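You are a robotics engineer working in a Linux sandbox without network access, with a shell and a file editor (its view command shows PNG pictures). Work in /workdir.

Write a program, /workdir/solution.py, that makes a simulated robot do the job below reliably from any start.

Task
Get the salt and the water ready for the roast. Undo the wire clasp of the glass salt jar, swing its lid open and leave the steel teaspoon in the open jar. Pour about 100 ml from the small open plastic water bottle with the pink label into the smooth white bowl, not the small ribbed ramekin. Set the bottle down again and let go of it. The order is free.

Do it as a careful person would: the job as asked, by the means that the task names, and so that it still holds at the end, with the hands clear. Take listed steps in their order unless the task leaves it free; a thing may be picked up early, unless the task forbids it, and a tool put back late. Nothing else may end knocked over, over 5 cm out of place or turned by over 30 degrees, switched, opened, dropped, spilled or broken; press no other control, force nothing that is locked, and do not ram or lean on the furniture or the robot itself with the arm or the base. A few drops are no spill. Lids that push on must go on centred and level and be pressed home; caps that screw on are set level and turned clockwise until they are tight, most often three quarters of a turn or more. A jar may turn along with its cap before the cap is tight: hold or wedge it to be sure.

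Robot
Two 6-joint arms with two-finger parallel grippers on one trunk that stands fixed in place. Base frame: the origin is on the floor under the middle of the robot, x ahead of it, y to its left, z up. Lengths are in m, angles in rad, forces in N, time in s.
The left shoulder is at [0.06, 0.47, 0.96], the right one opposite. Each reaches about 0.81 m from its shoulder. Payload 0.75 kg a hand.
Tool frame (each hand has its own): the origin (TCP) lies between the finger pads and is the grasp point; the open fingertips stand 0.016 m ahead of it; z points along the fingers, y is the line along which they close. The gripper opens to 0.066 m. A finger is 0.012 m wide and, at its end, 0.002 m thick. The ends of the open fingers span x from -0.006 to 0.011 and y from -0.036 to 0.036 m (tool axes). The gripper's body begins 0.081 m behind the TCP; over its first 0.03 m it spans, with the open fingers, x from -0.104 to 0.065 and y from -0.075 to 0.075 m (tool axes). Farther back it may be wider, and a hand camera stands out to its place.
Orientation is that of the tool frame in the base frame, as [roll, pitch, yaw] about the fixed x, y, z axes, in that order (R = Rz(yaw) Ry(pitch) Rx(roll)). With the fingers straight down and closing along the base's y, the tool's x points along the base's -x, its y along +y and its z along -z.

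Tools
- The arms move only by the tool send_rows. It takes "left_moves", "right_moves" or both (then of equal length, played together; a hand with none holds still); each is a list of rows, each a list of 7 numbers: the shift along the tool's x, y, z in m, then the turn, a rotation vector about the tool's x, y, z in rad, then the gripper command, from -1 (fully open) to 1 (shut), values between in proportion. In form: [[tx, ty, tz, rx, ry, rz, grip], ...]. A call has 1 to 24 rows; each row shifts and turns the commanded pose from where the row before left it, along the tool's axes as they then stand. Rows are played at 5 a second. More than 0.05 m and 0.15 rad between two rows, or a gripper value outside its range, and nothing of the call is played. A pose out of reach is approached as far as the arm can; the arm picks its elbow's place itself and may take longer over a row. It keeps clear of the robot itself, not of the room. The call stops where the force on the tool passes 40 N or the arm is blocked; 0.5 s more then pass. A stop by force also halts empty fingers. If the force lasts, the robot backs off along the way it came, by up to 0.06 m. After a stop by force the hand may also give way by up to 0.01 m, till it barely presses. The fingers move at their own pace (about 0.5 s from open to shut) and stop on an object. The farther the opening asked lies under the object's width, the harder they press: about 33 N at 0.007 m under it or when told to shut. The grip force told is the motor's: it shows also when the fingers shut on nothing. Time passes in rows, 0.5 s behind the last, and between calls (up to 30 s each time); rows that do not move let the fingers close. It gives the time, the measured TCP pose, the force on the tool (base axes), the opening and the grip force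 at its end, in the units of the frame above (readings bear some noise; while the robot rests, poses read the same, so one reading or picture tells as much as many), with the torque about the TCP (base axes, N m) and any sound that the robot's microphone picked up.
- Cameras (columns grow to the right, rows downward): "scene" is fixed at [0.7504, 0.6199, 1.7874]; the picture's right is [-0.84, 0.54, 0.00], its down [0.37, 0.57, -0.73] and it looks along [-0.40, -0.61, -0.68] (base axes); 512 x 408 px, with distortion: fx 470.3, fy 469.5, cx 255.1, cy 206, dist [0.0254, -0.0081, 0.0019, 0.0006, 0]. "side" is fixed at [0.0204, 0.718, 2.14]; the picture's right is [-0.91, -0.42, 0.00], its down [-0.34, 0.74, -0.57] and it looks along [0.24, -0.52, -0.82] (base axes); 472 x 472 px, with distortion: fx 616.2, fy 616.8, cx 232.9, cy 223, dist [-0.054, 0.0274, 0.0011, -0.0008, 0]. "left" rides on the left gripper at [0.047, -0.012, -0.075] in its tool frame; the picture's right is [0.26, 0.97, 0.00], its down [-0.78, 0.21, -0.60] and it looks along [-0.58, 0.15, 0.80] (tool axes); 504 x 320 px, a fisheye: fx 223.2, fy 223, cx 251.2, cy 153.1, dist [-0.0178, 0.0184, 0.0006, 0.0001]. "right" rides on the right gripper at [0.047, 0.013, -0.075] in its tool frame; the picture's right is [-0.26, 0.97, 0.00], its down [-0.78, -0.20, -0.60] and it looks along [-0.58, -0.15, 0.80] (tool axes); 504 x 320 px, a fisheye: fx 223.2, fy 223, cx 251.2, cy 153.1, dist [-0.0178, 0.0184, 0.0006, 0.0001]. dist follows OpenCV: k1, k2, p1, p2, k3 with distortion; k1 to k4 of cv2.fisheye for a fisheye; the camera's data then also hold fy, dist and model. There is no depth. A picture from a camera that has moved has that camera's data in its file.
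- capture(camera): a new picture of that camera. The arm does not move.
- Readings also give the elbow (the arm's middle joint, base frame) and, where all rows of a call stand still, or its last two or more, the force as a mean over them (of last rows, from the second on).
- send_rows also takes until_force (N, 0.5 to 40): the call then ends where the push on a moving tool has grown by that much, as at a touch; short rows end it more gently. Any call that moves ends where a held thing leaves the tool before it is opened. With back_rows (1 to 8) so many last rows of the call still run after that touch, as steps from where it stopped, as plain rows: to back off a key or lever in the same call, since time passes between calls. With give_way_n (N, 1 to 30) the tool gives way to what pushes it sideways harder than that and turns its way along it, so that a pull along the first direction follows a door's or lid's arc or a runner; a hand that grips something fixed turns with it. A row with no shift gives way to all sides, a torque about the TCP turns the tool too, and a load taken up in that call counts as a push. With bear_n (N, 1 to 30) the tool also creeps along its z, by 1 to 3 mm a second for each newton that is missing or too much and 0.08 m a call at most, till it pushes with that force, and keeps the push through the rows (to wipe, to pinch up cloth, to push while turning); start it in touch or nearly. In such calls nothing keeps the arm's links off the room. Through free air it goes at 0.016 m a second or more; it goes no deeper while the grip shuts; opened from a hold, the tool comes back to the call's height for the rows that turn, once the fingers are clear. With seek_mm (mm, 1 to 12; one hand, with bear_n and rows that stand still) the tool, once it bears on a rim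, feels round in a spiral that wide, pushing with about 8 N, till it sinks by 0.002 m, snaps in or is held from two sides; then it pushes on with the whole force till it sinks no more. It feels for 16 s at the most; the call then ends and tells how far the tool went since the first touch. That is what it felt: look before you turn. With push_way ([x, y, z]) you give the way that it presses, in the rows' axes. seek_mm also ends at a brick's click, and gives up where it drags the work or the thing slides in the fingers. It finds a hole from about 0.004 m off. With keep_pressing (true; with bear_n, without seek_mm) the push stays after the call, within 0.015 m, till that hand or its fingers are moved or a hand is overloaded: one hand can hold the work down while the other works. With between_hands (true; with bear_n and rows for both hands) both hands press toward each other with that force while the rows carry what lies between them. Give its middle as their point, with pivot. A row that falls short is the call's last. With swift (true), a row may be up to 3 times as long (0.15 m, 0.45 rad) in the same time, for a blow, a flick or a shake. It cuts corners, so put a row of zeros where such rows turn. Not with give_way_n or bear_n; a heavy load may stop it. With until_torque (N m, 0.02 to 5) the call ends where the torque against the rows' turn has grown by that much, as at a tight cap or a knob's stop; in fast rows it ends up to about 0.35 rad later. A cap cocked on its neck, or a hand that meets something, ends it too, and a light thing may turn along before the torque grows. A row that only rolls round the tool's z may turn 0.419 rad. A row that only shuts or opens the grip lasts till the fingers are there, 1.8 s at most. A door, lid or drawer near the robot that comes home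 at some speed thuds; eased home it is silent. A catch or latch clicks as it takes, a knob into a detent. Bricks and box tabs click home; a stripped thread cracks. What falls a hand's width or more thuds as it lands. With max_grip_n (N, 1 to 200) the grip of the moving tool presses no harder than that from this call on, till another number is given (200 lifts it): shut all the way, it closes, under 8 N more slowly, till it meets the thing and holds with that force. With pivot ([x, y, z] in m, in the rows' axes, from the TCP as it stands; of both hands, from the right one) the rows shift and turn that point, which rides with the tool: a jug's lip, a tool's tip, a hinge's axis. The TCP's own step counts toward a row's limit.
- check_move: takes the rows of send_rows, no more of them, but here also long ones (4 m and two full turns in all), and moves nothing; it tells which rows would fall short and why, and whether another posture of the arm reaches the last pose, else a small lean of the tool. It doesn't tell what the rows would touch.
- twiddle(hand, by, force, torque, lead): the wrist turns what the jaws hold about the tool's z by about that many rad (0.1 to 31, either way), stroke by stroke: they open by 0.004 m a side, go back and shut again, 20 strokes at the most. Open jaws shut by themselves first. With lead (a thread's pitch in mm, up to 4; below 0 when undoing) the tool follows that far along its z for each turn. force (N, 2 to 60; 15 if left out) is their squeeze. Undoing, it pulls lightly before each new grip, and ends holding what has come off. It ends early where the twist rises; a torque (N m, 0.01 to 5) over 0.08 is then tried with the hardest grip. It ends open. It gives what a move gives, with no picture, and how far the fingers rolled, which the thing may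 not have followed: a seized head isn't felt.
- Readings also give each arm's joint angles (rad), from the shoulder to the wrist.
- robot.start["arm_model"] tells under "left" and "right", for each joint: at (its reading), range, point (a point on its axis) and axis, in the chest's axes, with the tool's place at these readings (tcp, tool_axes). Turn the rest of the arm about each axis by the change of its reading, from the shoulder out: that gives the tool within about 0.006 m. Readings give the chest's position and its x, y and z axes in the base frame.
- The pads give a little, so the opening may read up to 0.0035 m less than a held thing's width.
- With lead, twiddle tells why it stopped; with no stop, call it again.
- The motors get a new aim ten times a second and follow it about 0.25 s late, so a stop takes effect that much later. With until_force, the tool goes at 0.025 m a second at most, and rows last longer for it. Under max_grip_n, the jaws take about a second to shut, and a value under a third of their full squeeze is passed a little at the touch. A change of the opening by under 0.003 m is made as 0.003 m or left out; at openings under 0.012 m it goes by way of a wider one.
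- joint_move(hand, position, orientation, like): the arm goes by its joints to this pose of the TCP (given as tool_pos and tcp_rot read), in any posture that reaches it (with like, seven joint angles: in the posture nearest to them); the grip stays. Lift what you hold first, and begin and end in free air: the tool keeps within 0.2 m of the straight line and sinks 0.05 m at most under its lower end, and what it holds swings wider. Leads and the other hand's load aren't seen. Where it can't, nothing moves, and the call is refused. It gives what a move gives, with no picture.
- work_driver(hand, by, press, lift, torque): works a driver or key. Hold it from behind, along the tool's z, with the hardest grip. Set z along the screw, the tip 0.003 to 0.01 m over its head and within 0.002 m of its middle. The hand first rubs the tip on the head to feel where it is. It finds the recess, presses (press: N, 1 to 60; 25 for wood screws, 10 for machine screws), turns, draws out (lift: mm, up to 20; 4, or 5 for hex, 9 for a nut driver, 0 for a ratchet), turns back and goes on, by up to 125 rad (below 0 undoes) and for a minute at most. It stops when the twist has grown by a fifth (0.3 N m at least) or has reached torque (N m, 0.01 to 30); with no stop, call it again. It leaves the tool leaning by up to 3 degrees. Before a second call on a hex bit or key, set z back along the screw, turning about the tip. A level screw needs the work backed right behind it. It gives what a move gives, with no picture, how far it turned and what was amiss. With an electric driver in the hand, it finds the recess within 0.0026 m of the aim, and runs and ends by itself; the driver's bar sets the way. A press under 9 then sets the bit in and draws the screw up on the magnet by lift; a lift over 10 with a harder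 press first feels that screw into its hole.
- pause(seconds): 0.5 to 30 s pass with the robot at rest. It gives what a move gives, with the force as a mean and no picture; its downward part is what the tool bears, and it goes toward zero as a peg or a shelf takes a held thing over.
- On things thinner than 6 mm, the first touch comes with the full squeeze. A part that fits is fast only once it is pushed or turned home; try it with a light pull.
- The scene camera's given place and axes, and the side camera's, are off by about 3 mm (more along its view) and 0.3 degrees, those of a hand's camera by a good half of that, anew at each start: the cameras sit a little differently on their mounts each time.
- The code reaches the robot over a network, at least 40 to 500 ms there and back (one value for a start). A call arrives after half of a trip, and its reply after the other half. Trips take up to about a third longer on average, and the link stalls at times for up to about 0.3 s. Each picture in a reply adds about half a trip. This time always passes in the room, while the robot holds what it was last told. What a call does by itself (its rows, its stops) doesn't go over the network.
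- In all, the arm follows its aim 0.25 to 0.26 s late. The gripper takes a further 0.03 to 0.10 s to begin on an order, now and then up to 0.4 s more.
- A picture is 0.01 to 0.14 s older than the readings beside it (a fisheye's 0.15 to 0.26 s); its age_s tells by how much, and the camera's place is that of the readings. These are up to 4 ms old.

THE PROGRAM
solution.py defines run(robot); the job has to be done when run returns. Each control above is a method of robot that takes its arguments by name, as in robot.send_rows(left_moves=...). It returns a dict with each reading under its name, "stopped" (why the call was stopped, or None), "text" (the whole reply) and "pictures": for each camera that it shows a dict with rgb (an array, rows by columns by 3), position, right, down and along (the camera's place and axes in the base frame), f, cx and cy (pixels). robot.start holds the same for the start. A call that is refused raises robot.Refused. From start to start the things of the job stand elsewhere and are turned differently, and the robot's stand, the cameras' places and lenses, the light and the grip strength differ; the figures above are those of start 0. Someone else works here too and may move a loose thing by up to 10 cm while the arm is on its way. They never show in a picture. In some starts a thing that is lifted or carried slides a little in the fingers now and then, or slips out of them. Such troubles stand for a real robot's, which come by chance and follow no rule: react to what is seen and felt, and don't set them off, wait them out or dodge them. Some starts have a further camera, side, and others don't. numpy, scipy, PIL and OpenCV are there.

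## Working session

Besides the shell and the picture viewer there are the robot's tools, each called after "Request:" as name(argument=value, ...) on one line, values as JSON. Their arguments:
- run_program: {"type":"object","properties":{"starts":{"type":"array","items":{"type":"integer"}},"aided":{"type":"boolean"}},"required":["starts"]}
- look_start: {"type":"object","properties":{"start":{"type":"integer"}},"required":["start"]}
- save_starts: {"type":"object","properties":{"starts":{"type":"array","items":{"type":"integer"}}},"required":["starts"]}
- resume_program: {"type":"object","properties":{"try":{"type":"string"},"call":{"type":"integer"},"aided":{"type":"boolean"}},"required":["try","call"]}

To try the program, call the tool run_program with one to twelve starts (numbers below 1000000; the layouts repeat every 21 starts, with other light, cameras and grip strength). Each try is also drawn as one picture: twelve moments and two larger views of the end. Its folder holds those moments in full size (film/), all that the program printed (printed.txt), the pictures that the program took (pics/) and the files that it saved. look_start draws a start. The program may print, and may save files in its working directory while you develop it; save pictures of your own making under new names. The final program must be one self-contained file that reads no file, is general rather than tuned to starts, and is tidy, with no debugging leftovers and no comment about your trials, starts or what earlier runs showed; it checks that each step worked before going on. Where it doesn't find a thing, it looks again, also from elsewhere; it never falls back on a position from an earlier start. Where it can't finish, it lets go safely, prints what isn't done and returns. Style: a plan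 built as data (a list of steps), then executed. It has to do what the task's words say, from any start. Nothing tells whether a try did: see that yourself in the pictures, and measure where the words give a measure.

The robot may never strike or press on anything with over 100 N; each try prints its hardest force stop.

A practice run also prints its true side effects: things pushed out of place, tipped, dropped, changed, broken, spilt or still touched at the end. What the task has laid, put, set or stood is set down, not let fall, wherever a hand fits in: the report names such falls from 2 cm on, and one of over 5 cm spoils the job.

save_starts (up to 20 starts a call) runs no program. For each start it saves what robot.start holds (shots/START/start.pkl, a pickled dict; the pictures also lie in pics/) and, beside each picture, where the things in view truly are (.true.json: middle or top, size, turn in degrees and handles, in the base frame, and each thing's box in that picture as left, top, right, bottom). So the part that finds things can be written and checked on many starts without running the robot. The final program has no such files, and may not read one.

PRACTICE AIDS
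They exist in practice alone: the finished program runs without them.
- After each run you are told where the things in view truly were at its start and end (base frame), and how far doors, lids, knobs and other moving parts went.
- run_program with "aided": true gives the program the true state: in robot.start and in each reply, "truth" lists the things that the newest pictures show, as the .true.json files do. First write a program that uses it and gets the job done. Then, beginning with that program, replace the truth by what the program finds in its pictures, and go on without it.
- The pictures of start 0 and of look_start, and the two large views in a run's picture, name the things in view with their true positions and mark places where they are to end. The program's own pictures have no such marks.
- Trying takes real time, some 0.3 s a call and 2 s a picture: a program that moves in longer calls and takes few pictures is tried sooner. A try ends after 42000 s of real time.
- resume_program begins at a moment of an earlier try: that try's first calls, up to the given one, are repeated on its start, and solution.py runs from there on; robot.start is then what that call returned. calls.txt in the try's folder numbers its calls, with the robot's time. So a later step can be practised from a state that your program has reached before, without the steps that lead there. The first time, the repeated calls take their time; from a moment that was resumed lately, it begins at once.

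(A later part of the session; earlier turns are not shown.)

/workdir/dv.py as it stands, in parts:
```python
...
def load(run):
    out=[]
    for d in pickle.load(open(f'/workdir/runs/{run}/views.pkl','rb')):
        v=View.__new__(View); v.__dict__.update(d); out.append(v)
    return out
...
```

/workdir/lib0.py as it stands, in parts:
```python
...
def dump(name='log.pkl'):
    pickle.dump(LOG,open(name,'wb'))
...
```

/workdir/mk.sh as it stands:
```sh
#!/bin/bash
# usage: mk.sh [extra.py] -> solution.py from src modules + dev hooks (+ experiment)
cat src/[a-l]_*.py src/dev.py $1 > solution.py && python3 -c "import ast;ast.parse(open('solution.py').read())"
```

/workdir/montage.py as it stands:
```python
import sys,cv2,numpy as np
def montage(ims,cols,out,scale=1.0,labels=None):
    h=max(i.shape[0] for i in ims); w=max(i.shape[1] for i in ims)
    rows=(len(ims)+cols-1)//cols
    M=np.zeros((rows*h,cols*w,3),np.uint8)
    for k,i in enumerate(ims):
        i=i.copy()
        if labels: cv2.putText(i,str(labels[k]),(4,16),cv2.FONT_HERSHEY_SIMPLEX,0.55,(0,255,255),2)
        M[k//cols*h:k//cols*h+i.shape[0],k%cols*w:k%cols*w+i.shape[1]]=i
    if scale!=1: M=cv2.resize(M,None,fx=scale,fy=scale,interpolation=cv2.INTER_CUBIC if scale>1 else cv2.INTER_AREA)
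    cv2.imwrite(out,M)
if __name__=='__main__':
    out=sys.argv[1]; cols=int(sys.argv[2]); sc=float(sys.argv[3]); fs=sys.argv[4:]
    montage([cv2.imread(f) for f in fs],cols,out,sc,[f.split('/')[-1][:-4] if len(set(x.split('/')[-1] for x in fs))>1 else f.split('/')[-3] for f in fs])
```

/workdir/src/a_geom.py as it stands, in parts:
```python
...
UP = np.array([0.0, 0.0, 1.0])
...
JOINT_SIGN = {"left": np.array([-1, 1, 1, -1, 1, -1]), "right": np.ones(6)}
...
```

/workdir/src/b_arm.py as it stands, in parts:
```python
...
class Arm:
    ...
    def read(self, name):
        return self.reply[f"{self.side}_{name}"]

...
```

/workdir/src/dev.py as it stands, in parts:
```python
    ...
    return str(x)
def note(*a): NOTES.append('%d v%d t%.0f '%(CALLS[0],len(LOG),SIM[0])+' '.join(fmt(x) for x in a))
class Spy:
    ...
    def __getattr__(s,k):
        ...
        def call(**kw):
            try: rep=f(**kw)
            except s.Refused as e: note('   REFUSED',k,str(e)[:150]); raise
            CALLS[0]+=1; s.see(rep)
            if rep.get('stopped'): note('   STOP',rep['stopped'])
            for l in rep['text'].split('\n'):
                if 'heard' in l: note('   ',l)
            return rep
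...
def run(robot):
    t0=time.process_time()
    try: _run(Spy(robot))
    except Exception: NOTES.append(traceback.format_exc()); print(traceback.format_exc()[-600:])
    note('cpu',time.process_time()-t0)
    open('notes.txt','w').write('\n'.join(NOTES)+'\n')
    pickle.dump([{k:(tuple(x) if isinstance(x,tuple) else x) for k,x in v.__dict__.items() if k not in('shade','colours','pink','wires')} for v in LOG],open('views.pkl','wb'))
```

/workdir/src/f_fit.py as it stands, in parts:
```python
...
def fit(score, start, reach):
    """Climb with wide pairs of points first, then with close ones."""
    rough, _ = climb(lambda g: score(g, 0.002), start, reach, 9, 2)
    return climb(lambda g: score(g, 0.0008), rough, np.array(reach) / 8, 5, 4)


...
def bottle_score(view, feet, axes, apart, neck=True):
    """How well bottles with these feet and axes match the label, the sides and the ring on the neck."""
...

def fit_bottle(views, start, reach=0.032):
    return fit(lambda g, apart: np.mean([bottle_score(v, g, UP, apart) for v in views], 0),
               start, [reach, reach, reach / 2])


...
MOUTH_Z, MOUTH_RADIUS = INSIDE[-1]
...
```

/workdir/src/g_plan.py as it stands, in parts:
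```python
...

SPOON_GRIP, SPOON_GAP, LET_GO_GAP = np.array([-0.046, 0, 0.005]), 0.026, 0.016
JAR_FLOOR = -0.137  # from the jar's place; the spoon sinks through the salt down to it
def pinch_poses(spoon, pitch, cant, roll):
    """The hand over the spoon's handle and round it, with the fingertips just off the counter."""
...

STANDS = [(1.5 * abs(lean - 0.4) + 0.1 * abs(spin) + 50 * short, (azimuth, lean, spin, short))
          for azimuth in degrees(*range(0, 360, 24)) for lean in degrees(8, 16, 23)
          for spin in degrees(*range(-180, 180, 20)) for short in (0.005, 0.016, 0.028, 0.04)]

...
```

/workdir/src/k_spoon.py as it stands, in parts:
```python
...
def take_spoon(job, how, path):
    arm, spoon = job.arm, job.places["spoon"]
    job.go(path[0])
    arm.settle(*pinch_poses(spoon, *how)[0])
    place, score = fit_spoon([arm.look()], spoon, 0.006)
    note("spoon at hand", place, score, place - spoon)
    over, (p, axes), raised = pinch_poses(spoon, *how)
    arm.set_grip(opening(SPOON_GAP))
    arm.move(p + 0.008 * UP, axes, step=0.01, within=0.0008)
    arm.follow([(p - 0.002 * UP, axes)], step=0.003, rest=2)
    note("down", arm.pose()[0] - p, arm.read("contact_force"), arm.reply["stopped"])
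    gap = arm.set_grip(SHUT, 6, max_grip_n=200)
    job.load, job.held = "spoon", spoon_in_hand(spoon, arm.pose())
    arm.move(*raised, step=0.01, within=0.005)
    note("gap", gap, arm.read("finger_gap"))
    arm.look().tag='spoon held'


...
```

Request:
run_program(starts=[0,3,7,11,17,20], aided=true)

```text
start 0: the program ran to its end; ended at 370 s after 345 calls; force stops 1, the hardest at 40 N; side effects: none; picture: runs/018_start0/film.png
truly, at the start (base frame, m): wire clasp middle [0.324, -0.158, 1.029], turned to 0.0 degrees (shut 0.0, open 150.0); salt jar lid middle [0.381, -0.154, 1.03], turned to -0.0 degrees (shut 0.0, open 125.0); teaspoon middle [0.372, 0.078, 0.897], turned 45.0 degrees; salt jar middle [0.381, -0.154, 0.954], turned -86.0 degrees; water bottle middle [0.371, 0.182, 0.971], turned 89.0 degrees; white bowl middle [0.687, -0.089, 0.925], turned -69.0 degrees; potato chunk middle [0.331, -0.418, 0.963], turned -29.0 degrees; rosemary sprig middle [0.371, -0.397, 0.959], turned 14.0 degrees; potato chunk middle [0.271, -0.449, 0.97], turned -120.0 degrees; rosemary sprig middle [0.372, -0.428, 0.966], turned -92.0 degrees; potato chunk middle [0.366, -0.397, 0.931], turned -54.0 degrees; potato chunk middle [0.291, -0.434, 0.936], turned 79.0 degrees; green pepper strip middle [0.415, -0.368, 0.939], turned 179.0 degrees; potato chunk middle [0.327, -0.418, 0.93], turned 132.0 degrees; potato chunk middle [0.404, -0.387, 0.939], turned 109.0 degrees; water bottle cap middle [0.45, 0.27, 0.898], turned -180.0 degrees
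truly, at the end (base frame, m): wire clasp middle [0.303, -0.153, 0.993], turned to 111.2 degrees (shut 0.0, open 150.0); salt jar lid middle [0.475, -0.149, 1.063], turned to 125.0 degrees (shut 0.0, open 125.0); teaspoon middle [0.393, -0.157, 0.974], turned 140.0 degrees; salt jar middle [0.384, -0.151, 0.954], turned -89.0 degrees; water bottle middle [0.369, 0.179, 0.971], turned 89.0 degrees; white bowl middle [0.687, -0.089, 0.925], turned -69.0 degrees; potato chunk middle [0.271, -0.449, 0.97], turned -120.0 degrees; green pepper strip middle [0.287, -0.486, 0.951], turned -23.0 degrees; potato chunk middle [0.331, -0.418, 0.963], turned -29.0 degrees; red onion slice middle [0.327, -0.459, 0.952], turned 2.0 degrees; potato chunk middle [0.291, -0.434, 0.936], turned 79.0 degrees; rosemary sprig middle [0.369, -0.468, 0.973], turned -146.0 degrees; white onion slice middle [0.333, -0.553, 0.959], turned -90.0 degrees; tomato wedge middle [0.298, -0.472, 0.928], turned 149.0 degrees; potato chunk middle [0.313, -0.561, 0.953], turned 150.0 degrees; green pepper strip middle [0.344, -0.481, 0.95], turned 172.0 degrees
truly, parts that move: wire clasp turns from 0 (shut) to 150 (open) degrees: 0 at the start, 0 to 111.2 on the way, 111.2 at the end; salt jar lid turns from 0 (shut) to 125 (open) degrees: -0 at the start, -0 to 125 on the way, 125 at the end; cutlery drawer slides from 0 (shut) to 400 (open) mm: 0 at the start, 0 to 0 on the way, 0 at the end
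Not done: pour 100 ml of water into the white bowl (the pouring hand was stopped: stopped in row 9 (right hand): the force on the tool passed its limit at 40 N (the readings are from after the stop); the commanded pose is now the measured one).

start 3: the program ran to its end; ended at 503 s after 445 calls; force stops 0; side effects: none; picture: runs/018_start3/film.png
truly, at the start (base frame, m): wire clasp middle [0.438, 0.032, 1.029], turned to 0.0 degrees (shut 0.0, open 150.0); salt jar lid middle [0.404, -0.014, 1.03], turned to -0.0 degrees (shut 0.0, open 125.0); teaspoon middle [0.371, 0.224, 0.897], turned 106.0 degrees; salt jar middle [0.404, -0.014, 0.954], turned 144.0 degrees; water bottle middle [0.546, 0.317, 0.971], turned -25.0 degrees; white bowl middle [0.615, 0.074, 0.925], turned -171.0 degrees; rosemary sprig middle [0.318, -0.423, 0.968], turned 165.0 degrees; tomato wedge middle [0.294, -0.487, 0.95], turned -65.0 degrees; tomato wedge middle [0.334, -0.482, 0.949], turned -5.0 degrees; white onion slice middle [0.283, -0.403, 0.959], turned -90.0 degrees; rosemary sprig middle [0.345, -0.448, 0.95], turned 126.0 degrees; red pepper strip middle [0.29, -0.43, 0.944], turned -9.0 degrees; potato chunk middle [0.263, -0.411, 0.953], turned 150.0 degrees; rosemary sprig middle [0.384, -0.479, 0.953], turned -64.0 degrees; potato chunk middle [0.289, -0.461, 0.929], turned -5.0 degrees; potato chunk middle [0.341, -0.52, 0.937], turned -99.0 degrees
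truly, at the end (base frame, m): wire clasp middle [0.451, 0.044, 0.984], turned to 132.6 degrees (shut 0.0, open 150.0); salt jar lid middle [0.349, -0.087, 1.063], turned to 125.0 degrees (shut 0.0, open 125.0); teaspoon middle [0.37, 0.224, 0.897], turned 106.0 degrees; salt jar middle [0.405, -0.015, 0.954], turned 142.0 degrees; water bottle middle [0.543, 0.315, 0.971], turned -22.0 degrees; white bowl middle [0.615, 0.074, 0.925], turned -171.0 degrees; white onion slice middle [0.283, -0.403, 0.959], turned -90.0 degrees; rosemary sprig middle [0.318, -0.423, 0.968], turned 165.0 degrees; tomato wedge middle [0.294, -0.487, 0.95], turned -65.0 degrees; potato chunk middle [0.263, -0.411, 0.953], turned 150.0 degrees; red pepper strip middle [0.29, -0.43, 0.944], turned -9.0 degrees; tomato wedge middle [0.334, -0.482, 0.949], turned -5.0 degrees; potato chunk middle [0.289, -0.461, 0.929], turned -5.0 degrees; rosemary sprig middle [0.345, -0.448, 0.95], turned 126.0 degrees; green pepper strip middle [0.237, -0.336, 0.951], turned -23.0 degrees; potato chunk middle [0.277, -0.378, 0.939], turned -179.0 degrees
truly, parts that move: wire clasp turns from 0 (shut) to 150 (open) degrees: 0 at the start, 0 to 132.6 on the way, 132.6 at the end; salt jar lid turns from 0 (shut) to 125 (open) degrees: -0 at the start, -0 to 125 on the way, 125 at the end; cutlery drawer slides from 0 (shut) to 400 (open) mm: 0 at the start, 0 to 0 on the way, 0 at the end

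start 7: the program ran to its end; ended at 153 s after 135 calls; force stops 1, the hardest at 40 N; side effects: water bottle tipped; spilled 86 ml or g; something was spilt; picture: runs/018_start7/film.png
truly, at the start (base frame, m): wire clasp middle [0.46, -0.087, 1.029], turned to 0.0 degrees (shut 0.0, open 150.0); salt jar lid middle [0.411, -0.059, 1.03], turned to -0.0 degrees (shut 0.0, open 125.0); teaspoon middle [0.446, 0.123, 0.897], turned -56.0 degrees; salt jar middle [0.411, -0.059, 0.954], turned 60.0 degrees; water bottle middle [0.557, 0.284, 0.971], turned 64.0 degrees; white bowl middle [0.591, 0.03, 0.925], turned 87.0 degrees; white onion slice middle [0.333, -0.453, 0.959], turned -90.0 degrees; rosemary sprig middle [0.368, -0.473, 0.968], turned 165.0 degrees; potato chunk middle [0.313, -0.461, 0.953], turned 150.0 degrees; red pepper strip middle [0.34, -0.48, 0.944], turned -9.0 degrees; tomato wedge middle [0.344, -0.537, 0.95], turned -65.0 degrees; rosemary sprig middle [0.369, -0.368, 0.973], turned -146.0 degrees; green pepper strip middle [0.287, -0.386, 0.951], turned -23.0 degrees; potato chunk middle [0.327, -0.428, 0.939], turned -179.0 degrees; potato chunk middle [0.271, -0.349, 0.97], turned -120.0 degrees; rosemary sprig middle [0.395, -0.498, 0.95], turned 126.0 degrees
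truly, at the end (base frame, m): wire clasp middle [0.46, -0.087, 1.029], turned to 0.0 degrees (shut 0.0, open 150.0); salt jar lid middle [0.411, -0.059, 1.03], turned to -0.0 degrees (shut 0.0, open 125.0); teaspoon middle [0.446, 0.123, 0.897], turned -56.0 degrees; salt jar middle [0.411, -0.059, 0.954], turned 60.0 degrees; water bottle middle [0.621, 0.223, 0.919], turned 36.0 degrees; white bowl middle [0.591, 0.03, 0.925], turned 87.0 degrees; white onion slice middle [0.333, -0.453, 0.959], turned -90.0 degrees; water bottle cap middle [0.45, 0.37, 0.898], turned -180.0 degrees; potato chunk middle [0.313, -0.461, 0.953], turned 150.0 degrees; potato chunk middle [0.271, -0.349, 0.97], turned -120.0 degrees; green pepper strip middle [0.287, -0.386, 0.951], turned -23.0 degrees; rosemary sprig middle [0.368, -0.473, 0.968], turned 165.0 degrees; red pepper strip middle [0.34, -0.48, 0.944], turned -9.0 degrees; tomato wedge middle [0.344, -0.537, 0.95], turned -65.0 degrees; potato chunk middle [0.327, -0.428, 0.939], turned -179.0 degrees; pan handle middle [0.29, -0.477, 0.922], turned to -0.0 degrees (shut 0.0, open 95.0)
truly, parts that move: wire clasp turns from 0 (shut) to 150 (open) degrees: 0 at the start, 0 to 0 on the way, 0 at the end; salt jar lid turns from 0 (shut) to 125 (open) degrees: -0 at the start, -0 to -0 on the way, -0 at the end; pan handle turns from 0 (shut) to 95 (open) degrees: -0 at the start, -0 to -0 on the way, -0 at the end; cutlery drawer slides from 0 (shut) to 400 (open) mm: 0 at the start, 0 to 0 on the way, 0 at the end
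Not done: pour 100 ml of water into the white bowl (the pouring hand was stopped: stopped in row 8 (left hand): the held thing left the tool; the commanded pose is now the measured one).
Not done: set the bottle down (the bottle has slipped).
Not done: undo the clasp (the left arm has no free way to where it is needed).
Not done: swing the lid open (an earlier step is not done).
Not done: leave the teaspoon in the jar (an earlier step is not done).
Not done: take the hands away (the left arm has no free way to where it is needed).

start 11: the program ran to its end; ended at 634 s after 422 calls; force stops 1, the hardest at 40 N; side effects: none; picture: runs/018_start11/film.png
truly, at the start (base frame, m): wire clasp middle [0.347, -0.137, 1.029], turned to 0.0 degrees (shut 0.0, open 150.0); salt jar lid middle [0.404, -0.134, 1.03], turned to -0.0 degrees (shut 0.0, open 125.0); teaspoon middle [0.361, -0.021, 0.897], turned -160.0 degrees; salt jar middle [0.404, -0.134, 0.954], turned -87.0 degrees; water bottle middle [0.587, 0.086, 0.971], turned -95.0 degrees; white bowl middle [0.666, -0.074, 0.925], turned -67.0 degrees; potato chunk middle [0.33, -0.418, 0.963], turned -29.0 degrees; rosemary sprig middle [0.371, -0.397, 0.959], turned 14.0 degrees; potato chunk middle [0.271, -0.449, 0.97], turned -120.0 degrees; rosemary sprig middle [0.372, -0.428, 0.966], turned -92.0 degrees; potato chunk middle [0.366, -0.397, 0.931], turned -54.0 degrees; green pepper strip middle [0.414, -0.368, 0.939], turned 179.0 degrees; potato chunk middle [0.404, -0.387, 0.939], turned 109.0 degrees; potato chunk middle [0.291, -0.434, 0.936], turned 79.0 degrees; potato chunk middle [0.326, -0.418, 0.93], turned 132.0 degrees; water bottle cap middle [0.45, 0.27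, 0.898], turned 180.0 degrees
truly, at the end (base frame, m): wire clasp middle [0.326, -0.133, 0.995], turned to 106.5 degrees (shut 0.0, open 150.0); salt jar lid middle [0.498, -0.132, 1.063], turned to 125.0 degrees (shut 0.0, open 125.0); teaspoon middle [0.362, -0.025, 0.897], turned -163.0 degrees; salt jar middle [0.407, -0.132, 0.954], turned -89.0 degrees; water bottle middle [0.488, 0.122, 0.971], turned -92.0 degrees; white bowl middle [0.666, -0.074, 0.925], turned -67.0 degrees; potato chunk middle [0.271, -0.449, 0.97], turned -120.0 degrees; green pepper strip middle [0.287, -0.486, 0.951], turned -23.0 degrees; potato chunk middle [0.33, -0.418, 0.963], turned -29.0 degrees; red onion slice middle [0.327, -0.459, 0.952], turned 2.0 degrees; rosemary sprig middle [0.369, -0.468, 0.973], turned -146.0 degrees; potato chunk middle [0.291, -0.434, 0.936], turned 79.0 degrees; white onion slice middle [0.333, -0.553, 0.959], turned -90.0 degrees; green pepper strip middle [0.344, -0.481, 0.95], turned 172.0 degrees; tomato wedge middle [0.298, -0.472, 0.928], turned 149.0 degrees; potato chunk middle [0.313, -0.561, 0.953], turned 150.0 degrees
truly, parts that move: wire clasp turns from 0 (shut) to 150 (open) degrees: 0 at the start, 0 to 106.5 on the way, 106.5 at the end; salt jar lid turns from 0 (shut) to 125 (open) degrees: -0 at the start, -0 to 125 on the way, 125 at the end; cutlery drawer slides from 0 (shut) to 400 (open) mm: 0 at the start, 0 to 0 on the way, 0 at the end

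start 17: the program ran to its end; ended at 255 s after 187 calls; force stops 1, the hardest at 40 N; side effects: none; picture: runs/018_start17/film.png
truly, at the start (base frame, m): wire clasp middle [0.484, 0.074, 1.029], turned to 0.0 degrees (shut 0.0, open 150.0); salt jar lid middle [0.427, 0.07, 1.03], turned to -0.0 degrees (shut 0.0, open 125.0); teaspoon middle [0.343, 0.206, 0.897], turned 148.0 degrees; salt jar middle [0.427, 0.07, 0.954], turned 94.0 degrees; water bottle middle [0.486, 0.315, 0.971], turned 180.0 degrees; white bowl middle [0.6, 0.15, 0.925], turned 106.0 degrees; tomato wedge middle [0.294, -0.387, 0.95], turned -65.0 degrees; tomato wedge middle [0.334, -0.382, 0.949], turned -5.0 degrees; potato chunk middle [0.341, -0.42, 0.937], turned -99.0 degrees; tomato wedge middle [0.314, -0.417, 0.926], turned -69.0 degrees; rosemary sprig middle [0.384, -0.379, 0.953], turned -64.0 degrees; rosemary sprig middle [0.318, -0.323, 0.968], turned 165.0 degrees; rosemary sprig middle [0.345, -0.348, 0.95], turned 126.0 degrees; red onion slice middle [0.335, -0.383, 0.927], turned 84.0 degrees; potato chunk middle [0.289, -0.361, 0.929], turned -5.0 degrees; potato chunk middle [0.377, -0.415, 0.925], turned -124.0 degrees
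truly, at the end (base frame, m): wire clasp middle [0.484, 0.074, 1.029], turned to 0.0 degrees (shut 0.0, open 150.0); salt jar lid middle [0.427, 0.07, 1.03], turned to -0.0 degrees (shut 0.0, open 125.0); teaspoon middle [0.343, 0.206, 0.897], turned 148.0 degrees; salt jar middle [0.427, 0.07, 0.954], turned 94.0 degrees; water bottle middle [0.492, 0.313, 0.971], turned 179.0 degrees; white bowl middle [0.6, 0.15, 0.925], turned 106.0 degrees; tomato wedge middle [0.294, -0.387, 0.95], turned -65.0 degrees; tomato wedge middle [0.334, -0.382, 0.949], turned -5.0 degrees; tomato wedge middle [0.314, -0.417, 0.926], turned -69.0 degrees; potato chunk middle [0.341, -0.42, 0.937], turned -99.0 degrees; rosemary sprig middle [0.318, -0.323, 0.968], turned 165.0 degrees; potato chunk middle [0.289, -0.361, 0.929], turned -5.0 degrees; red pepper strip middle [0.29, -0.33, 0.944], turned -9.0 degrees; white onion slice middle [0.283, -0.303, 0.959], turned -90.0 degrees; potato chunk middle [0.263, -0.311, 0.953], turned 150.0 degrees; rosemary sprig middle [0.345, -0.348, 0.95], turned 126.0 degrees
truly, parts that move: wire clasp turns from 0 (shut) to 150 (open) degrees: 0 at the start, 0 to 0 on the way, 0 at the end; salt jar lid turns from 0 (shut) to 125 (open) degrees: -0 at the start, -0 to -0 on the way, -0 at the end; cutlery drawer slides from 0 (shut) to 400 (open) mm: 0 at the start, 0 to 0 on the way, 0 at the end
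Not done: undo the clasp (the left arm was stopped on its way: stopped (left hand): the force on the tool passed its limit at 40 N (the readings are from after the stop); the commanded pose is now the measured one).
Not done: swing the lid open (an earlier step is not done).
Not done: leave the teaspoon in the jar (an earlier step is not done).

start 20: the program ran to its end; ended at 500 s after 408 calls; force stops 0; side effects: none; picture: runs/018_start20/film.png
truly, at the start (base frame, m): wire clasp middle [0.309, -0.083, 1.029], turned to 0.0 degrees (shut 0.0, open 150.0); salt jar lid middle [0.331, -0.03, 1.03], turned to -0.0 degrees (shut 0.0, open 125.0); teaspoon middle [0.424, 0.15, 0.897], turned -15.0 degrees; salt jar middle [0.331, -0.03, 0.954], turned -22.0 degrees; water bottle middle [0.349, 0.297, 0.971], turned -175.0 degrees; white bowl middle [0.647, 0.04, 0.925], turned -92.0 degrees; rosemary sprig middle [0.318, -0.423, 0.968], turned 165.0 degrees; tomato wedge middle [0.294, -0.487, 0.95], turned -65.0 degrees; tomato wedge middle [0.334, -0.482, 0.949], turned -5.0 degrees; white onion slice middle [0.283, -0.403, 0.959], turned -90.0 degrees; rosemary sprig middle [0.345, -0.448, 0.95], turned 126.0 degrees; red pepper strip middle [0.29, -0.43, 0.944], turned -9.0 degrees; potato chunk middle [0.263, -0.411, 0.953], turned 150.0 degrees; rosemary sprig middle [0.384, -0.479, 0.953], turned -64.0 degrees; potato chunk middle [0.289, -0.461, 0.929], turned -5.0 degrees; potato chunk middle [0.341, -0.52, 0.937], turned -99.0 degrees
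truly, at the end (base frame, m): wire clasp middle [0.301, -0.103, 0.999], turned to 97.3 degrees (shut 0.0, open 150.0); salt jar lid middle [0.367, 0.057, 1.063], turned to 125.0 degrees (shut 0.0, open 125.0); teaspoon middle [0.344, -0.032, 0.978], turned 169.0 degrees; salt jar middle [0.332, -0.027, 0.954], turned -22.0 degrees; water bottle middle [0.35, 0.297, 0.971], turned -175.0 degrees; white bowl middle [0.647, 0.04, 0.925], turned -92.0 degrees; rosemary sprig middle [0.318, -0.423, 0.968], turned 165.0 degrees; white onion slice middle [0.283, -0.403, 0.959], turned -90.0 degrees; tomato wedge middle [0.294, -0.487, 0.95], turned -65.0 degrees; potato chunk middle [0.263, -0.411, 0.953], turned 150.0 degrees; red pepper strip middle [0.29, -0.43, 0.944], turned -9.0 degrees; tomato wedge middle [0.334, -0.482, 0.949], turned -5.0 degrees; potato chunk middle [0.289, -0.461, 0.929], turned -5.0 degrees; rosemary sprig middle [0.345, -0.448, 0.95], turned 126.0 degrees; green pepper strip middle [0.237, -0.336, 0.951], turned -23.0 degrees; potato chunk middle [0.277, -0.378, 0.939], turned -179.0 degrees
truly, parts that move: wire clasp turns from 0 (shut) to 150 (open) degrees: 0 at the start, 0 to 97.3 on the way, 97.3 at the end; salt jar lid turns from 0 (shut) to 125 (open) degrees: -0 at the start, -0 to 125 on the way, 125 at the end
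```

```bash
cd /workdir; for s in 0 7 11 17; do echo "== $s"; grep -n -B3 -A2 "STOP" runs/018_start$s/notes.txt | cut -c1-150; done; grep -h " pour " runs/018_*/notes.txt | grep -v STEP | grep -v TROUBLE
```

```text
== 0
22-132 v43 t140 held [0.0981 -0.0026 0.0599] [-0.9111 0 -0.4122] 0.487
23-134 v44 t144 held [0.0987 -0.0006 0.0548] [-0.909 -0.0075 -0.4167] 0.550
24-139 v45 t160 held [0.098 -0.0021 0.0576] [-0.9069 -0.0025 -0.4213] 0.519
25:143 v47 t165    STOP stopped in row 9 (right hand): the force on the tool passed its limit at 40 N (the readings are from after the stop); the comm
26-143 v47 t165 TROUBLE the pouring hand was stopped: stopped in row 9 (right hand): the force on the tool passed its limit at 40 N (the readings are 
27-144 v47 t166 STEP set the bottle down
== 7
16-114 v35 t123 pour 0.468 (4.189 0.873 0.015 0)
17-119 v36 t130 held [0.0655 0.0014 0.0373] [-0.8995 -0.0145 -0.4366] 0.275
18-120 v36 t133    truth bottle [0.656 0.127 0.974 49 8]
19:120 v36 t133    STOP stopped in row 8 (left hand): the held thing left the tool; the commanded pose is now the measured one
20-120 v36 t133 TROUBLE the pouring hand was stopped: stopped in row 8 (left hand): the held thing left the tool; the commanded pose is now the measur
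21-121 v36 t135 STEP set the bottle down
22-125 v38 t139    truth bottle [0.589 0.248 0.968 77 40]
23-127 v38 t142    truth bottle [0.591 0.253 0.966 85 44]
24-128 v38 t143    truth bottle [0.63 0.229 0.919 36 90]
25:128 v38 t143    STOP stopped in row 3 (left hand): the force on the tool passed its limit at 40 N (the readings are from after the stop); the comma
26-129 v38 t144    truth bottle [0.622 0.223 0.919 36 90]
27-131 v39 t145 held [0.0545 0.0004 0.0302] [-0.8718 0.0055 -0.4898] 0.167
== 11
66-330 v86 t492 arms {left:(1.775 (0.175 0.175 0)) right:(inf None)}
67-362 v95 t541 locate spoon [0.367 -0.0195 0.89 3.504] 0.363
68-376 v96 t563 spoon at hand [0.366 -0.019 0.8943 3.494] 0.450 [-0.001 0.0005 0.0042 -0.01]
69:377 v96 t567    STOP stopped in row 1 (left hand): the force on the tool passed its limit at 40 N (the readings are from after the stop); the comma
70-383 v96 t576 down [0.0007 -0.0009 0.0029] (19.900 -23.500 7.600) None
71-384 v96 t579    truth spoon [0.362 -0.025 0.897 -163 5]
== 17
34-176 v59 t241 clasp yaw 5.000 0.253 0.077
35-181 v60 t246 clasp [5 -1.49] 0.317
36-181 v60 t246 arms {left:(0.234 (0.122 -0.524 -1.571)) right:(1.122 (0.122 1.047 -1.571))}
37:182 v60 t248    STOP stopped (left hand): the force on the tool passed its limit at 40 N (the readings are from after the stop); the commanded pose
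38-182 v60 t248 TROUBLE the left arm was stopped on its way: stopped (left hand): the force on the tool passed its limit at 40 N (the readings are fro
39-183 v60 t249 STEP take the hands away
113 v35 t111 pour 0.901 (5.585 1.222 0.015 0.015)
166 v44 t235 pour 0.563 (1.920 -0.873 0.015 0)
108 v35 t130 pour 0.459 (5.934 -1.222 0.015 0)
109 v35 t117 pour 0.209 (0.175 -1.222 0.015 0)
107 v35 t107 pour 0.344 (6.109 -1.222 0.015 0)
114 v35 t123 pour 0.468 (4.189 0.873 0.015 0)
```

```bash
cd /workdir && for s in 0 3 11 20; do echo "== $s"; sed -n '/STEP leave/,$p' runs/018_start$s/notes.txt | grep -v "truth spoon .* 1\.[01]" | cut -c1-150; done
```

```text
== 0
270 v75 t290 STEP leave the teaspoon in the jar
270 v75 t290 arms {left:(1.306 (0.524 0.000 0)) right:(0.449 (0.349 0.000 0))}
299 v84 t318 locate spoon [0.3763 0.0835 0.8887 0.7929] 0.259
304 v85 t324 spoon at hand [0.3768 0.0828 0.8895 0.7929] 0.416 [0.0005 -0.0008 0.0008 0]
311 v85 t333 down [0.0006 -0.0001 -0.0017] (2.700 4.600 8.400) None
313 v85 t337    truth spoon [0.371 0.078 0.947 45 2]
314 v85 t338    truth spoon [0.369 0.079 0.961 45 1]
314 v85 t338 gap 0.008 0.008
315 v86 t338 stand 0.431 (2.513 0.279 0.000 0.005)
325 v87 t350    truth spoon [0.389 -0.156 1 143 74]
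326 v87 t352    truth spoon [0.387 -0.153 0.972 140 72]
326 v87 t352 in [0.0005 -0.0005 0.0006] (0.400 0.300 5.400) None
328 v88 t354    truth spoon [0.394 -0.158 0.974 140 62]
342 v92 t367 STEP take the hands away
345 v92 t370 cpu 34.811
== 3
364 v93 t417 STEP leave the teaspoon in the jar
364 v93 t417 arms {left:(0.449 (0.349 0.000 0)) right:(inf None)}
392 v102 t443 locate spoon [0.372 0.2215 0.8915 1.845] 0.338
396 v103 t450 spoon at hand [0.3715 0.2215 0.895 1.843] 0.461 [-0.0005 0 0.0035 -0.0025]
403 v103 t459 down [-0.0017 -0.0004 0.0025] (3.100 -3.600 5.400) None
404 v103 t461    truth spoon [0.371 0.224 0.897 106 3]
405 v103 t464    truth spoon [0.37 0.224 0.897 106 0]
406 v103 t465 gap 0.000 0.000
407 v104 t465 stand 0.431 (1.676 0.279 0.000 0.005)
422 v105 t482 in [0.0004 0.0016 0.007] (1.400 -2.000 5.600) None
439 v110 t498 STEP take the hands away
443 v110 t503 cpu 38.817
== 11
330 v86 t492 STEP leave the teaspoon in the jar
330 v86 t492 arms {left:(1.775 (0.175 0.175 0)) right:(inf None)}
362 v95 t541 locate spoon [0.367 -0.0195 0.89 3.504] 0.363
376 v96 t563 spoon at hand [0.366 -0.019 0.8943 3.494] 0.450 [-0.001 0.0005 0.0042 -0.01]
377 v96 t567    STOP stopped in row 1 (left hand): the force on the tool passed its limit at 40 N (the readings are from after the stop); the commande
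383 v96 t576 down [0.0007 -0.0009 0.0029] (19.900 -23.500 7.600) None
384 v96 t579    truth spoon [0.362 -0.025 0.897 -163 5]
387 v96 t584 gap 0.000 0.000
388 v97 t584 stand 1.205 (1.257 0.279 -0.698 0.016)
403 v98 t609 in [-0.0012 -0.0001 0.0127] (4.900 -3.800 4.000) None
419 v103 t628 STEP take the hands away
422 v103 t634 cpu 42.822
== 20
312 v85 t379 STEP leave the teaspoon in the jar
312 v85 t379 arms {left:(1.386 (0.349 0.000 0)) right:(inf None)}
351 v94 t422 locate spoon [0.427 0.1485 0.8893 6.014] 0.286
363 v95 t441 spoon at hand [0.4255 0.149 0.8913 6.024] 0.460 [-0.0015 0.0005 0.002 0.01]
367 v95 t450 down [0.0018 0.0006 0.0005] (1.000 -1.100 11.200) None
368 v95 t452    truth spoon [0.424 0.151 0.897 -16 3]
369 v95 t454    truth spoon [0.423 0.152 0.951 -16 3]
370 v95 t455    truth spoon [0.423 0.15 0.955 -16 2]
370 v95 t455 gap 0.007 0.007
371 v96 t455 stand 0.935 (2.932 0.279 0.000 0.005)
384 v97 t472    truth spoon [0.338 -0.031 0.994 167 73]
386 v97 t474    truth spoon [0.338 -0.027 0.999 169 73]
389 v97 t479    truth spoon [0.335 -0.031 0.978 171 73]
389 v97 t479 in [0.0001 -0.0012 0.0053] (0.900 -1.500 6.100) None
391 v98 t481    truth spoon [0.344 -0.032 0.979 169 61]
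405 v102 t496 STEP take the hands away
408 v102 t500 cpu 39.540
```

```bash
cd /workdir && for s in 0 3 7 11 17 20; do echo "== $s"; grep -E "locate bottle|at hand [01]|truth bottle|gap 0.0[45]| held " runs/018_start$s/notes.txt | head -7| cut -c1-110; done; cat > t29.py <<'E'
from dv import *
for s,i in((0,44),(11,95),(17,59)):
    V=load('018_start%d'%s); print(s,V[i].name,V[i].joints)
ims=[]
for s,I in((0,(30,31,32)),(7,(30,31,32))):
    V=load('018_start%d'%s)
    for i in I:
        v=V[i]; im=np.ascontiguousarray(v.rgb[...,::-1]); ims.append(im)
cv2.imwrite('v/a.png',np.vstack([np.hstack(ims[:3]),np.hstack(ims[3:])]))
E
python3 t29.py | head; sed -n 1,30p t17.py | cut -c1-220
```

```text
== 0
0 v0 t0    truth bottle [0.371 0.182 0.971 89 0]
86 v30 t82 locate bottle [0.3735 0.1868 0.8878] 0.485
100 v31 t97 bottle at hand 0 [0.3734 0.1869 0.8886] 0.440
105 v32 t102 bottle at hand 1 [0.3756 0.1881 0.8914] 0.401
107 v32 t106 gap 0.052
108 v32 t109    truth bottle [0.377 0.185 0.975 88 0]
111 v33 t111 held [0.0845 -0.0003 0.0448] [-0.9151 -0.01 -0.403] 0.326
== 3
0 v0 t0    truth bottle [0.546 0.317 0.971 -25 0]
87 v30 t85 locate bottle [0.547 0.3138 0.8928] 0.472
99 v31 t98 bottle at hand 0 [0.5479 0.3129 0.8938] 0.387
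101 v32 t100 bottle at hand 1 [0.548 0.3125 0.8939] 0.299
102 v32 t104 gap 0.052
105 v33 t107 held [0.0639 -0.0013 0.0271] [-0.9614 0.0389 -0.2723] 0.545
114 v36 t118 held [0.0666 0.0008 0.0251] [-0.9622 -0.0011 -0.2725] 0.606
== 7
0 v0 t0    truth bottle [0.557 0.284 0.971 64 0]
89 v30 t93 locate bottle [0.558 0.284 0.8924] 0.484
102 v31 t109 bottle at hand 0 [0.5695 0.2763 0.8939] 0.320
105 v32 t113 bottle at hand 1 [0.5647 0.2769 0.8981] 0.264
110 v32 t121 gap 0.050
111 v32 t123    truth bottle [0.568 0.277 0.973 69 1]
112 v33 t123 held [0.0735 -0.0014 0.0423] [-0.9036 0.0255 -0.4275] 0.304
== 11
0 v0 t0    truth bottle [0.587 0.086 0.971 -95 0]
76 v26 t105 locate bottle [0.5913 0.0885 0.8938] 0.487
84 v27 t118 bottle at hand 0 [0.591 0.0875 0.8936] 0.420
90 v28 t126 bottle at hand 1 [0.5931 0.0866 0.8957] 0.382
95 v28 t135 gap 0.053
98 v29 t139 held [0.0647 0.0004 0.0291] [-0.9356 -0.0033 -0.353] 0.576
103 v30 t146 held [0.0633 0.0013 0.0308] [-0.9338 -0.0108 -0.3576] 0.631
== 17
0 v0 t0    truth bottle [0.486 0.315 0.971 180 0]
84 v30 t100 locate bottle [0.48 0.318 0.8875] 0.418
95 v31 t114 bottle at hand 0 [0.4939 0.3091 0.8896] 0.375
99 v32 t120 bottle at hand 1 [0.4905 0.3138 0.8941] 0.270
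103 v32 t126    truth bottle [0.488 0.317 0.972 180 0]
103 v32 t126 gap 0.050
106 v33 t130 held [0.0748 -0.0009 0.0225] [-0.9463 0.0241 -0.3224] 0.627
== 20
0 v0 t0    truth bottle [0.349 0.297 0.971 -175 0]
86 v30 t91 locate bottle [0.3513 0.2958 0.8921] 0.456
100 v31 t107 bottle at hand 0 [0.351 0.2978 0.8928] 0.395
102 v32 t109 bottle at hand 1 [0.3532 0.2963 0.8941] 0.286
104 v32 t114 gap 0.051
107 v33 t117 held [0.0687 0.002 0.0212] [-0.9751 -0.0102 -0.2215] 0.567
114 v36 t124 held [0.0695 0.0004 0.0208] [-0.9751 0.0073 -0.2215] 0.612
0 right [0.4355 0.9701 0.5803 1.1011 0.9927 0.3923]
11 left [-0.8384  0.8447  0.6244 -0.2515  1.5893  1.9133]
17 left [-0.6329  0.6361  0.5982  0.0054  1.5409  1.7989]
from dv import *
import time
ims=[]
def draw_bottle(im,pr,foot,axis,eye):
    e1=unit(np.cross(axis,eye-foot)); e2=np.cross(axis,e1); a=np.linspace(0,2*np.pi,40)[:,None]
    for r,z in((.0278,0),(.029,.083),(.029,.105),(.017,.133),NECK_RING,(.012,.163)):
        poly(im,pr(foot+axis*z+r*(np.cos(a)*e1+np.sin(a)*e2)))
if __name__=='__main__':
  for run in RUNS:
    V=load(run); T=truths(V); W=[v for v in V if v.tag=='water bottle']; c0=at_height(T['water bottle']['centre'],.89)
    t=time.time(); c,s=fit_bottle(W,c0+[.01,.01,0])
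    print(run[-3:],W[0].name,((c-c0)*1e3).round(1),'%.2f %.1fs'%(s,time.time()-t),end=' ')
    for v in W:
        c1,s1=fit_bottle([v],c,.008); print(((c1-c)*1e3).round(1),'%.2f'%s1,end=' ')
        im,pr=virtual(v,c+[0,0,.085],0.2,330); draw_bottle(im,pr,c,UP,v.p); ims.append(im[:,75:-75])
    print('wrong place %.2f'%fit_bottle(W,c0+[.0,-.08,0])[1])
  montage(ims[:16],8,'v/a.png')
```

View /workdir/v/a.png

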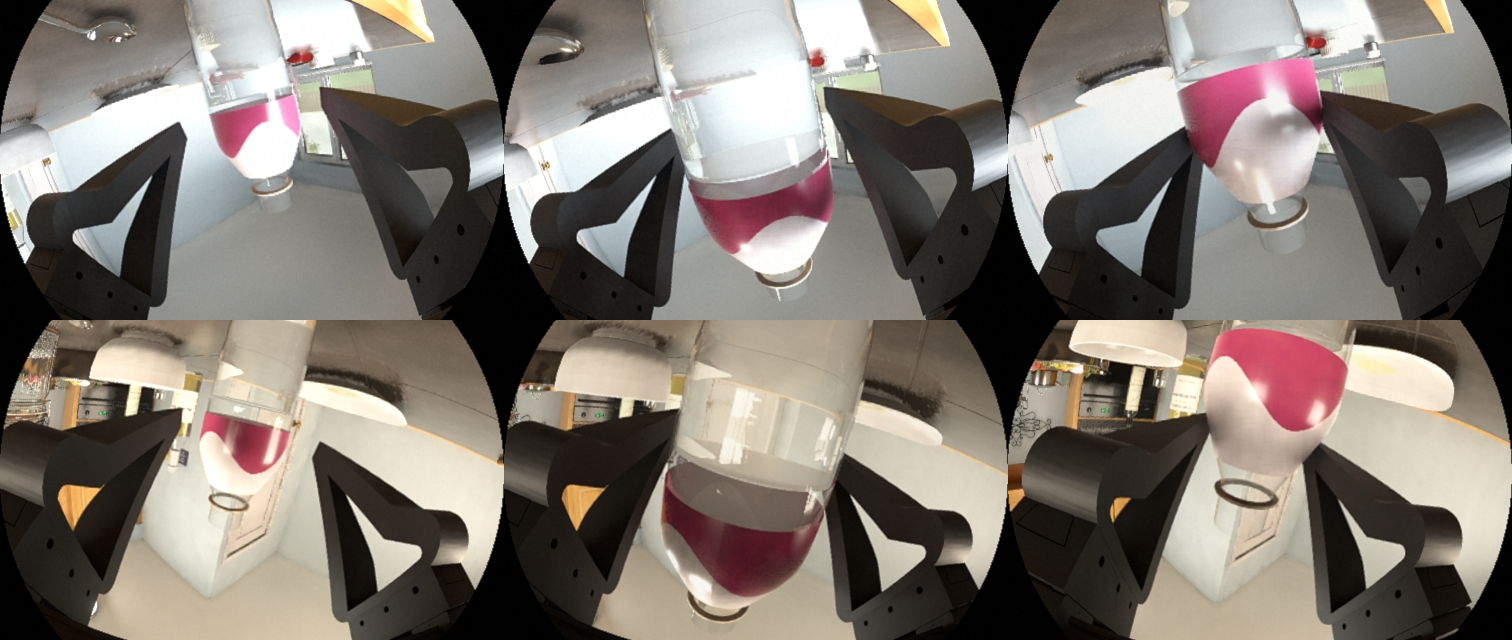

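```bash
cd /workdir && python3 - <<'E'
s=open('src/dev.py').read()
s=s.replace("            if rep.get('stopped'): note('   STOP',rep['stopped'])","""            if 'left_joint angles' in rep:
                for side in('left','right'):
                    if kw.get('hand')==side or side+'_moves' in kw: FORCES.append((side,np.delete(np.array(rep[side+'_joint angles']),2)*JOINT_SIGN[side],np.r_[rep[side+'_contact_force'],rep[side+'_moment']],bool(rep['stopped']),rep[side+'_grasp_force'],CALLS[0]))
            if rep.get('stopped'): note('   STOP',rep['stopped'][:70],FORCES[-1][1:3])""").replace("LOG=[];","LOG=[]; FORCES=[];")
s=s.replace("    pickle.dump([{k","    pickle.dump(FORCES,open('forces.pkl','wb'))\n    pickle.dump([{k")
s=s.replace("note('cpu'","note('cpu'")
s=s.replace("def note(*a): NOTES.append(","def note(*a): NOTES.append(")
open('src/dev.py','w').write(s)
s=open('src/f_fit.py').read()
s=s.replace('''def fit_bottle(views, start, reach=0.032):
    return fit(lambda g, apart: np.mean([bottle_score(v, g, UP, apart) for v in views], 0),
''','''def fit_bottle(views, start, reach=0.032):
    from_above = views[0].p[2] > start[2] + MOUTH_Z  # from below the neck's ring shows light or dark
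    return fit(lambda g, apart: np.mean([bottle_score(v, g, UP, apart, from_above) for v in views], 0),
''').replace("from_above = views[0]","high = views[0]").replace("apart, from_above) for","apart, high) for")
open('src/f_fit.py','w').write(s)
s=open('src/g_plan.py').read()
s=s.replace("np.array([-0.046, 0, 0.005]), 0.026","np.array([-0.031, 0, 0.008]), 0.026").replace("50 * short, (azimuth","50 * (short - 0.016), (azimuth").replace("(0.005, 0.016, 0.028, 0.04)","(0.016, 0.026, 0.036, 0.046)")
open('src/g_plan.py','w').write(s)
s=open('src/k_spoon.py').read()
s=s.replace("    over, (p, axes), raised = pinch_poses(spoon, *how)\n","    spoon = place\n    over, (p, axes), raised = pinch_poses(spoon, *how)\n")
open('src/k_spoon.py','w').write(s)
E
cat > t30.py <<'E'
from dv import *
for s in (0,3,7,11,17,20):
    V=load('018_start%d'%s); L=[l.split() for l in open('runs/018_start%d/notes.txt'%s)]
    c=next(np.array([float(x.strip('[]')) for x in l[5:8]]) for l in L if l[3:5]==['locate','bottle'])
    out='%2d'%s
    for l in [l for l in L if l[3:6]==['bottle','at','hand']][:2]:
        p,sc=fit_bottle([V[int(l[1][1:])-1]],c,.016); out+=' %s %.2f'%(((p-c)*1e3).round(1),sc)
    print(out)
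E
python3 t30.py | head; cat > x1.py <<'E'
BOTTLE_GRIP=200
PLAN=PLAN[:3]+PLAN[-1:]
E
./mk.sh x1.py
```

```text
 0 [3.5 2.  0.7] 0.55 [3.9 2.3 4.6] 0.54
 3 [ 2.1 -1.2  1.1] 0.53 [ 4.  -0.8  2.6] 0.47
 7 [ 2.6 -3.4  0.9] 0.49 [ 2.6 -2.   2.4] 0.47
11 [ 0.5 -1.3 -0.6] 0.58 [ 1.8 -1.9  1.1] 0.55
17 [ 7.3 -3.   1.7] 0.53 [ 7.8 -1.5  5.1] 0.51
20 [-0.2  1.7  0.8] 0.55 [ 3.4 -2.4  4.1] 0.46
```

Request:
run_program(starts=[0,7], aided=true)

```text
start 0: the program ran to its end; ended at 115 s after 116 calls; force stops 0; side effects: water bottle tipped; water bottle broken; water bottle is still touched; picture: runs/019_start0/film.png
truly, at the start (base frame, m): wire clasp middle [0.324, -0.158, 1.029], turned to 0.0 degrees (shut 0.0, open 150.0); salt jar lid middle [0.381, -0.154, 1.03], turned to -0.0 degrees (shut 0.0, open 125.0); teaspoon middle [0.372, 0.078, 0.897], turned 45.0 degrees; salt jar middle [0.381, -0.154, 0.954], turned -86.0 degrees; water bottle middle [0.371, 0.182, 0.971], turned 89.0 degrees; white bowl middle [0.687, -0.089, 0.925], turned -69.0 degrees; potato chunk middle [0.331, -0.418, 0.963], turned -29.0 degrees; rosemary sprig middle [0.371, -0.397, 0.959], turned 14.0 degrees; potato chunk middle [0.271, -0.449, 0.97], turned -120.0 degrees; rosemary sprig middle [0.372, -0.428, 0.966], turned -92.0 degrees; potato chunk middle [0.366, -0.397, 0.931], turned -54.0 degrees; potato chunk middle [0.291, -0.434, 0.936], turned 79.0 degrees; green pepper strip middle [0.415, -0.368, 0.939], turned 179.0 degrees; potato chunk middle [0.327, -0.418, 0.93], turned 132.0 degrees; potato chunk middle [0.404, -0.387, 0.939], turned 109.0 degrees; water bottle cap middle [0.45, 0.27, 0.898], turned -180.0 degrees
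truly, at the end (base frame, m): wire clasp middle [0.324, -0.158, 1.029], turned to 0.0 degrees (shut 0.0, open 150.0); salt jar lid middle [0.381, -0.154, 1.03], turned to -0.0 degrees (shut 0.0, open 125.0); teaspoon middle [0.372, 0.078, 0.897], turned 45.0 degrees; salt jar middle [0.381, -0.154, 0.954], turned -86.0 degrees; water bottle middle [0.21, -0.476, 1.209], turned 54.0 degrees; white bowl middle [0.687, -0.089, 0.925], turned -69.0 degrees; potato chunk middle [0.271, -0.449, 0.97], turned -120.0 degrees; green pepper strip middle [0.287, -0.486, 0.951], turned -23.0 degrees; potato chunk middle [0.331, -0.418, 0.963], turned -29.0 degrees; red onion slice middle [0.327, -0.459, 0.952], turned 2.0 degrees; potato chunk middle [0.291, -0.434, 0.936], turned 79.0 degrees; rosemary sprig middle [0.369, -0.468, 0.973], turned -146.0 degrees; white onion slice middle [0.333, -0.553, 0.959], turned -90.0 degrees; potato chunk middle [0.313, -0.561, 0.953], turned 150.0 degrees; tomato wedge middle [0.298, -0.472, 0.928], turned 149.0 degrees; green pepper strip middle [0.344, -0.481, 0.95], turned 172.0 degrees
truly, parts that move: wire clasp turns from 0 (shut) to 150 (open) degrees: 0 at the start, 0 to 0 on the way, 0 at the end; salt jar lid turns from 0 (shut) to 125 (open) degrees: -0 at the start, -0 to -0 on the way, -0 at the end; cutlery drawer slides from 0 (shut) to 400 (open) mm: 0 at the start, 0 to 0 on the way, 0 at the end
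Not done: pour 100 ml of water into the white bowl (the fingers have not got the bottle).

start 7: the program ran to its end; ended at 153 s after 135 calls; force stops 1, the hardest at 40 N; side effects: water bottle tipped; water bottle is still touched; picture: runs/019_start7/film.png
truly, at the start (base frame, m): wire clasp middle [0.46, -0.087, 1.029], turned to 0.0 degrees (shut 0.0, open 150.0); salt jar lid middle [0.411, -0.059, 1.03], turned to -0.0 degrees (shut 0.0, open 125.0); teaspoon middle [0.446, 0.123, 0.897], turned -56.0 degrees; salt jar middle [0.411, -0.059, 0.954], turned 60.0 degrees; water bottle middle [0.557, 0.284, 0.971], turned 64.0 degrees; white bowl middle [0.591, 0.03, 0.925], turned 87.0 degrees; white onion slice middle [0.333, -0.453, 0.959], turned -90.0 degrees; rosemary sprig middle [0.368, -0.473, 0.968], turned 165.0 degrees; potato chunk middle [0.313, -0.461, 0.953], turned 150.0 degrees; red pepper strip middle [0.34, -0.48, 0.944], turned -9.0 degrees; tomato wedge middle [0.344, -0.537, 0.95], turned -65.0 degrees; rosemary sprig middle [0.369, -0.368, 0.973], turned -146.0 degrees; green pepper strip middle [0.287, -0.386, 0.951], turned -23.0 degrees; potato chunk middle [0.327, -0.428, 0.939], turned -179.0 degrees; potato chunk middle [0.271, -0.349, 0.97], turned -120.0 degrees; rosemary sprig middle [0.395, -0.498, 0.95], turned 126.0 degrees
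truly, at the end (base frame, m): wire clasp middle [0.46, -0.087, 1.029], turned to 0.0 degrees (shut 0.0, open 150.0); salt jar lid middle [0.411, -0.059, 1.03], turned to -0.0 degrees (shut 0.0, open 125.0); teaspoon middle [0.446, 0.123, 0.897], turned -56.0 degrees; salt jar middle [0.411, -0.059, 0.954], turned 60.0 degrees; water bottle middle [0.497, 0.069, 1.049], turned 41.0 degrees; white bowl middle [0.591, 0.03, 0.925], turned 87.0 degrees; white onion slice middle [0.333, -0.453, 0.959], turned -90.0 degrees; potato chunk middle [0.313, -0.461, 0.953], turned 150.0 degrees; potato chunk middle [0.271, -0.349, 0.97], turned -120.0 degrees; green pepper strip middle [0.287, -0.386, 0.951], turned -23.0 degrees; rosemary sprig middle [0.368, -0.473, 0.968], turned 165.0 degrees; red pepper strip middle [0.34, -0.48, 0.944], turned -9.0 degrees; tomato wedge middle [0.344, -0.537, 0.95], turned -65.0 degrees; potato chunk middle [0.327, -0.428, 0.939], turned -179.0 degrees; pan handle middle [0.29, -0.477, 0.922], turned to -0.0 degrees (shut 0.0, open 95.0); potato chunk middle [0.291, -0.401, 0.93], turned 170.0 degrees
truly, parts that move: wire clasp turns from 0 (shut) to 150 (open) degrees: 0 at the start, 0 to 0 on the way, 0 at the end; salt jar lid turns from 0 (shut) to 125 (open) degrees: -0 at the start, -0 to -0 on the way, -0 at the end; pan handle turns from 0 (shut) to 95 (open) degrees: -0 at the start, -0 to -0 on the way, -0 at the end; cutlery drawer slides from 0 (shut) to 400 (open) mm: 0 at the start, 0 to 0 on the way, 0 at the end
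Not done: pour 100 ml of water into the white bowl (the pouring hand was stopped: stopped in row 8 (left hand): the force on the tool passed its limit at 40 N (the readings are from after the stop); the commanded pose is now the measured one).
Not done: set the bottle down (the left arm has no free way to where it is needed).
Not done: take the hands away (the left arm has no free way to where it is needed).
```

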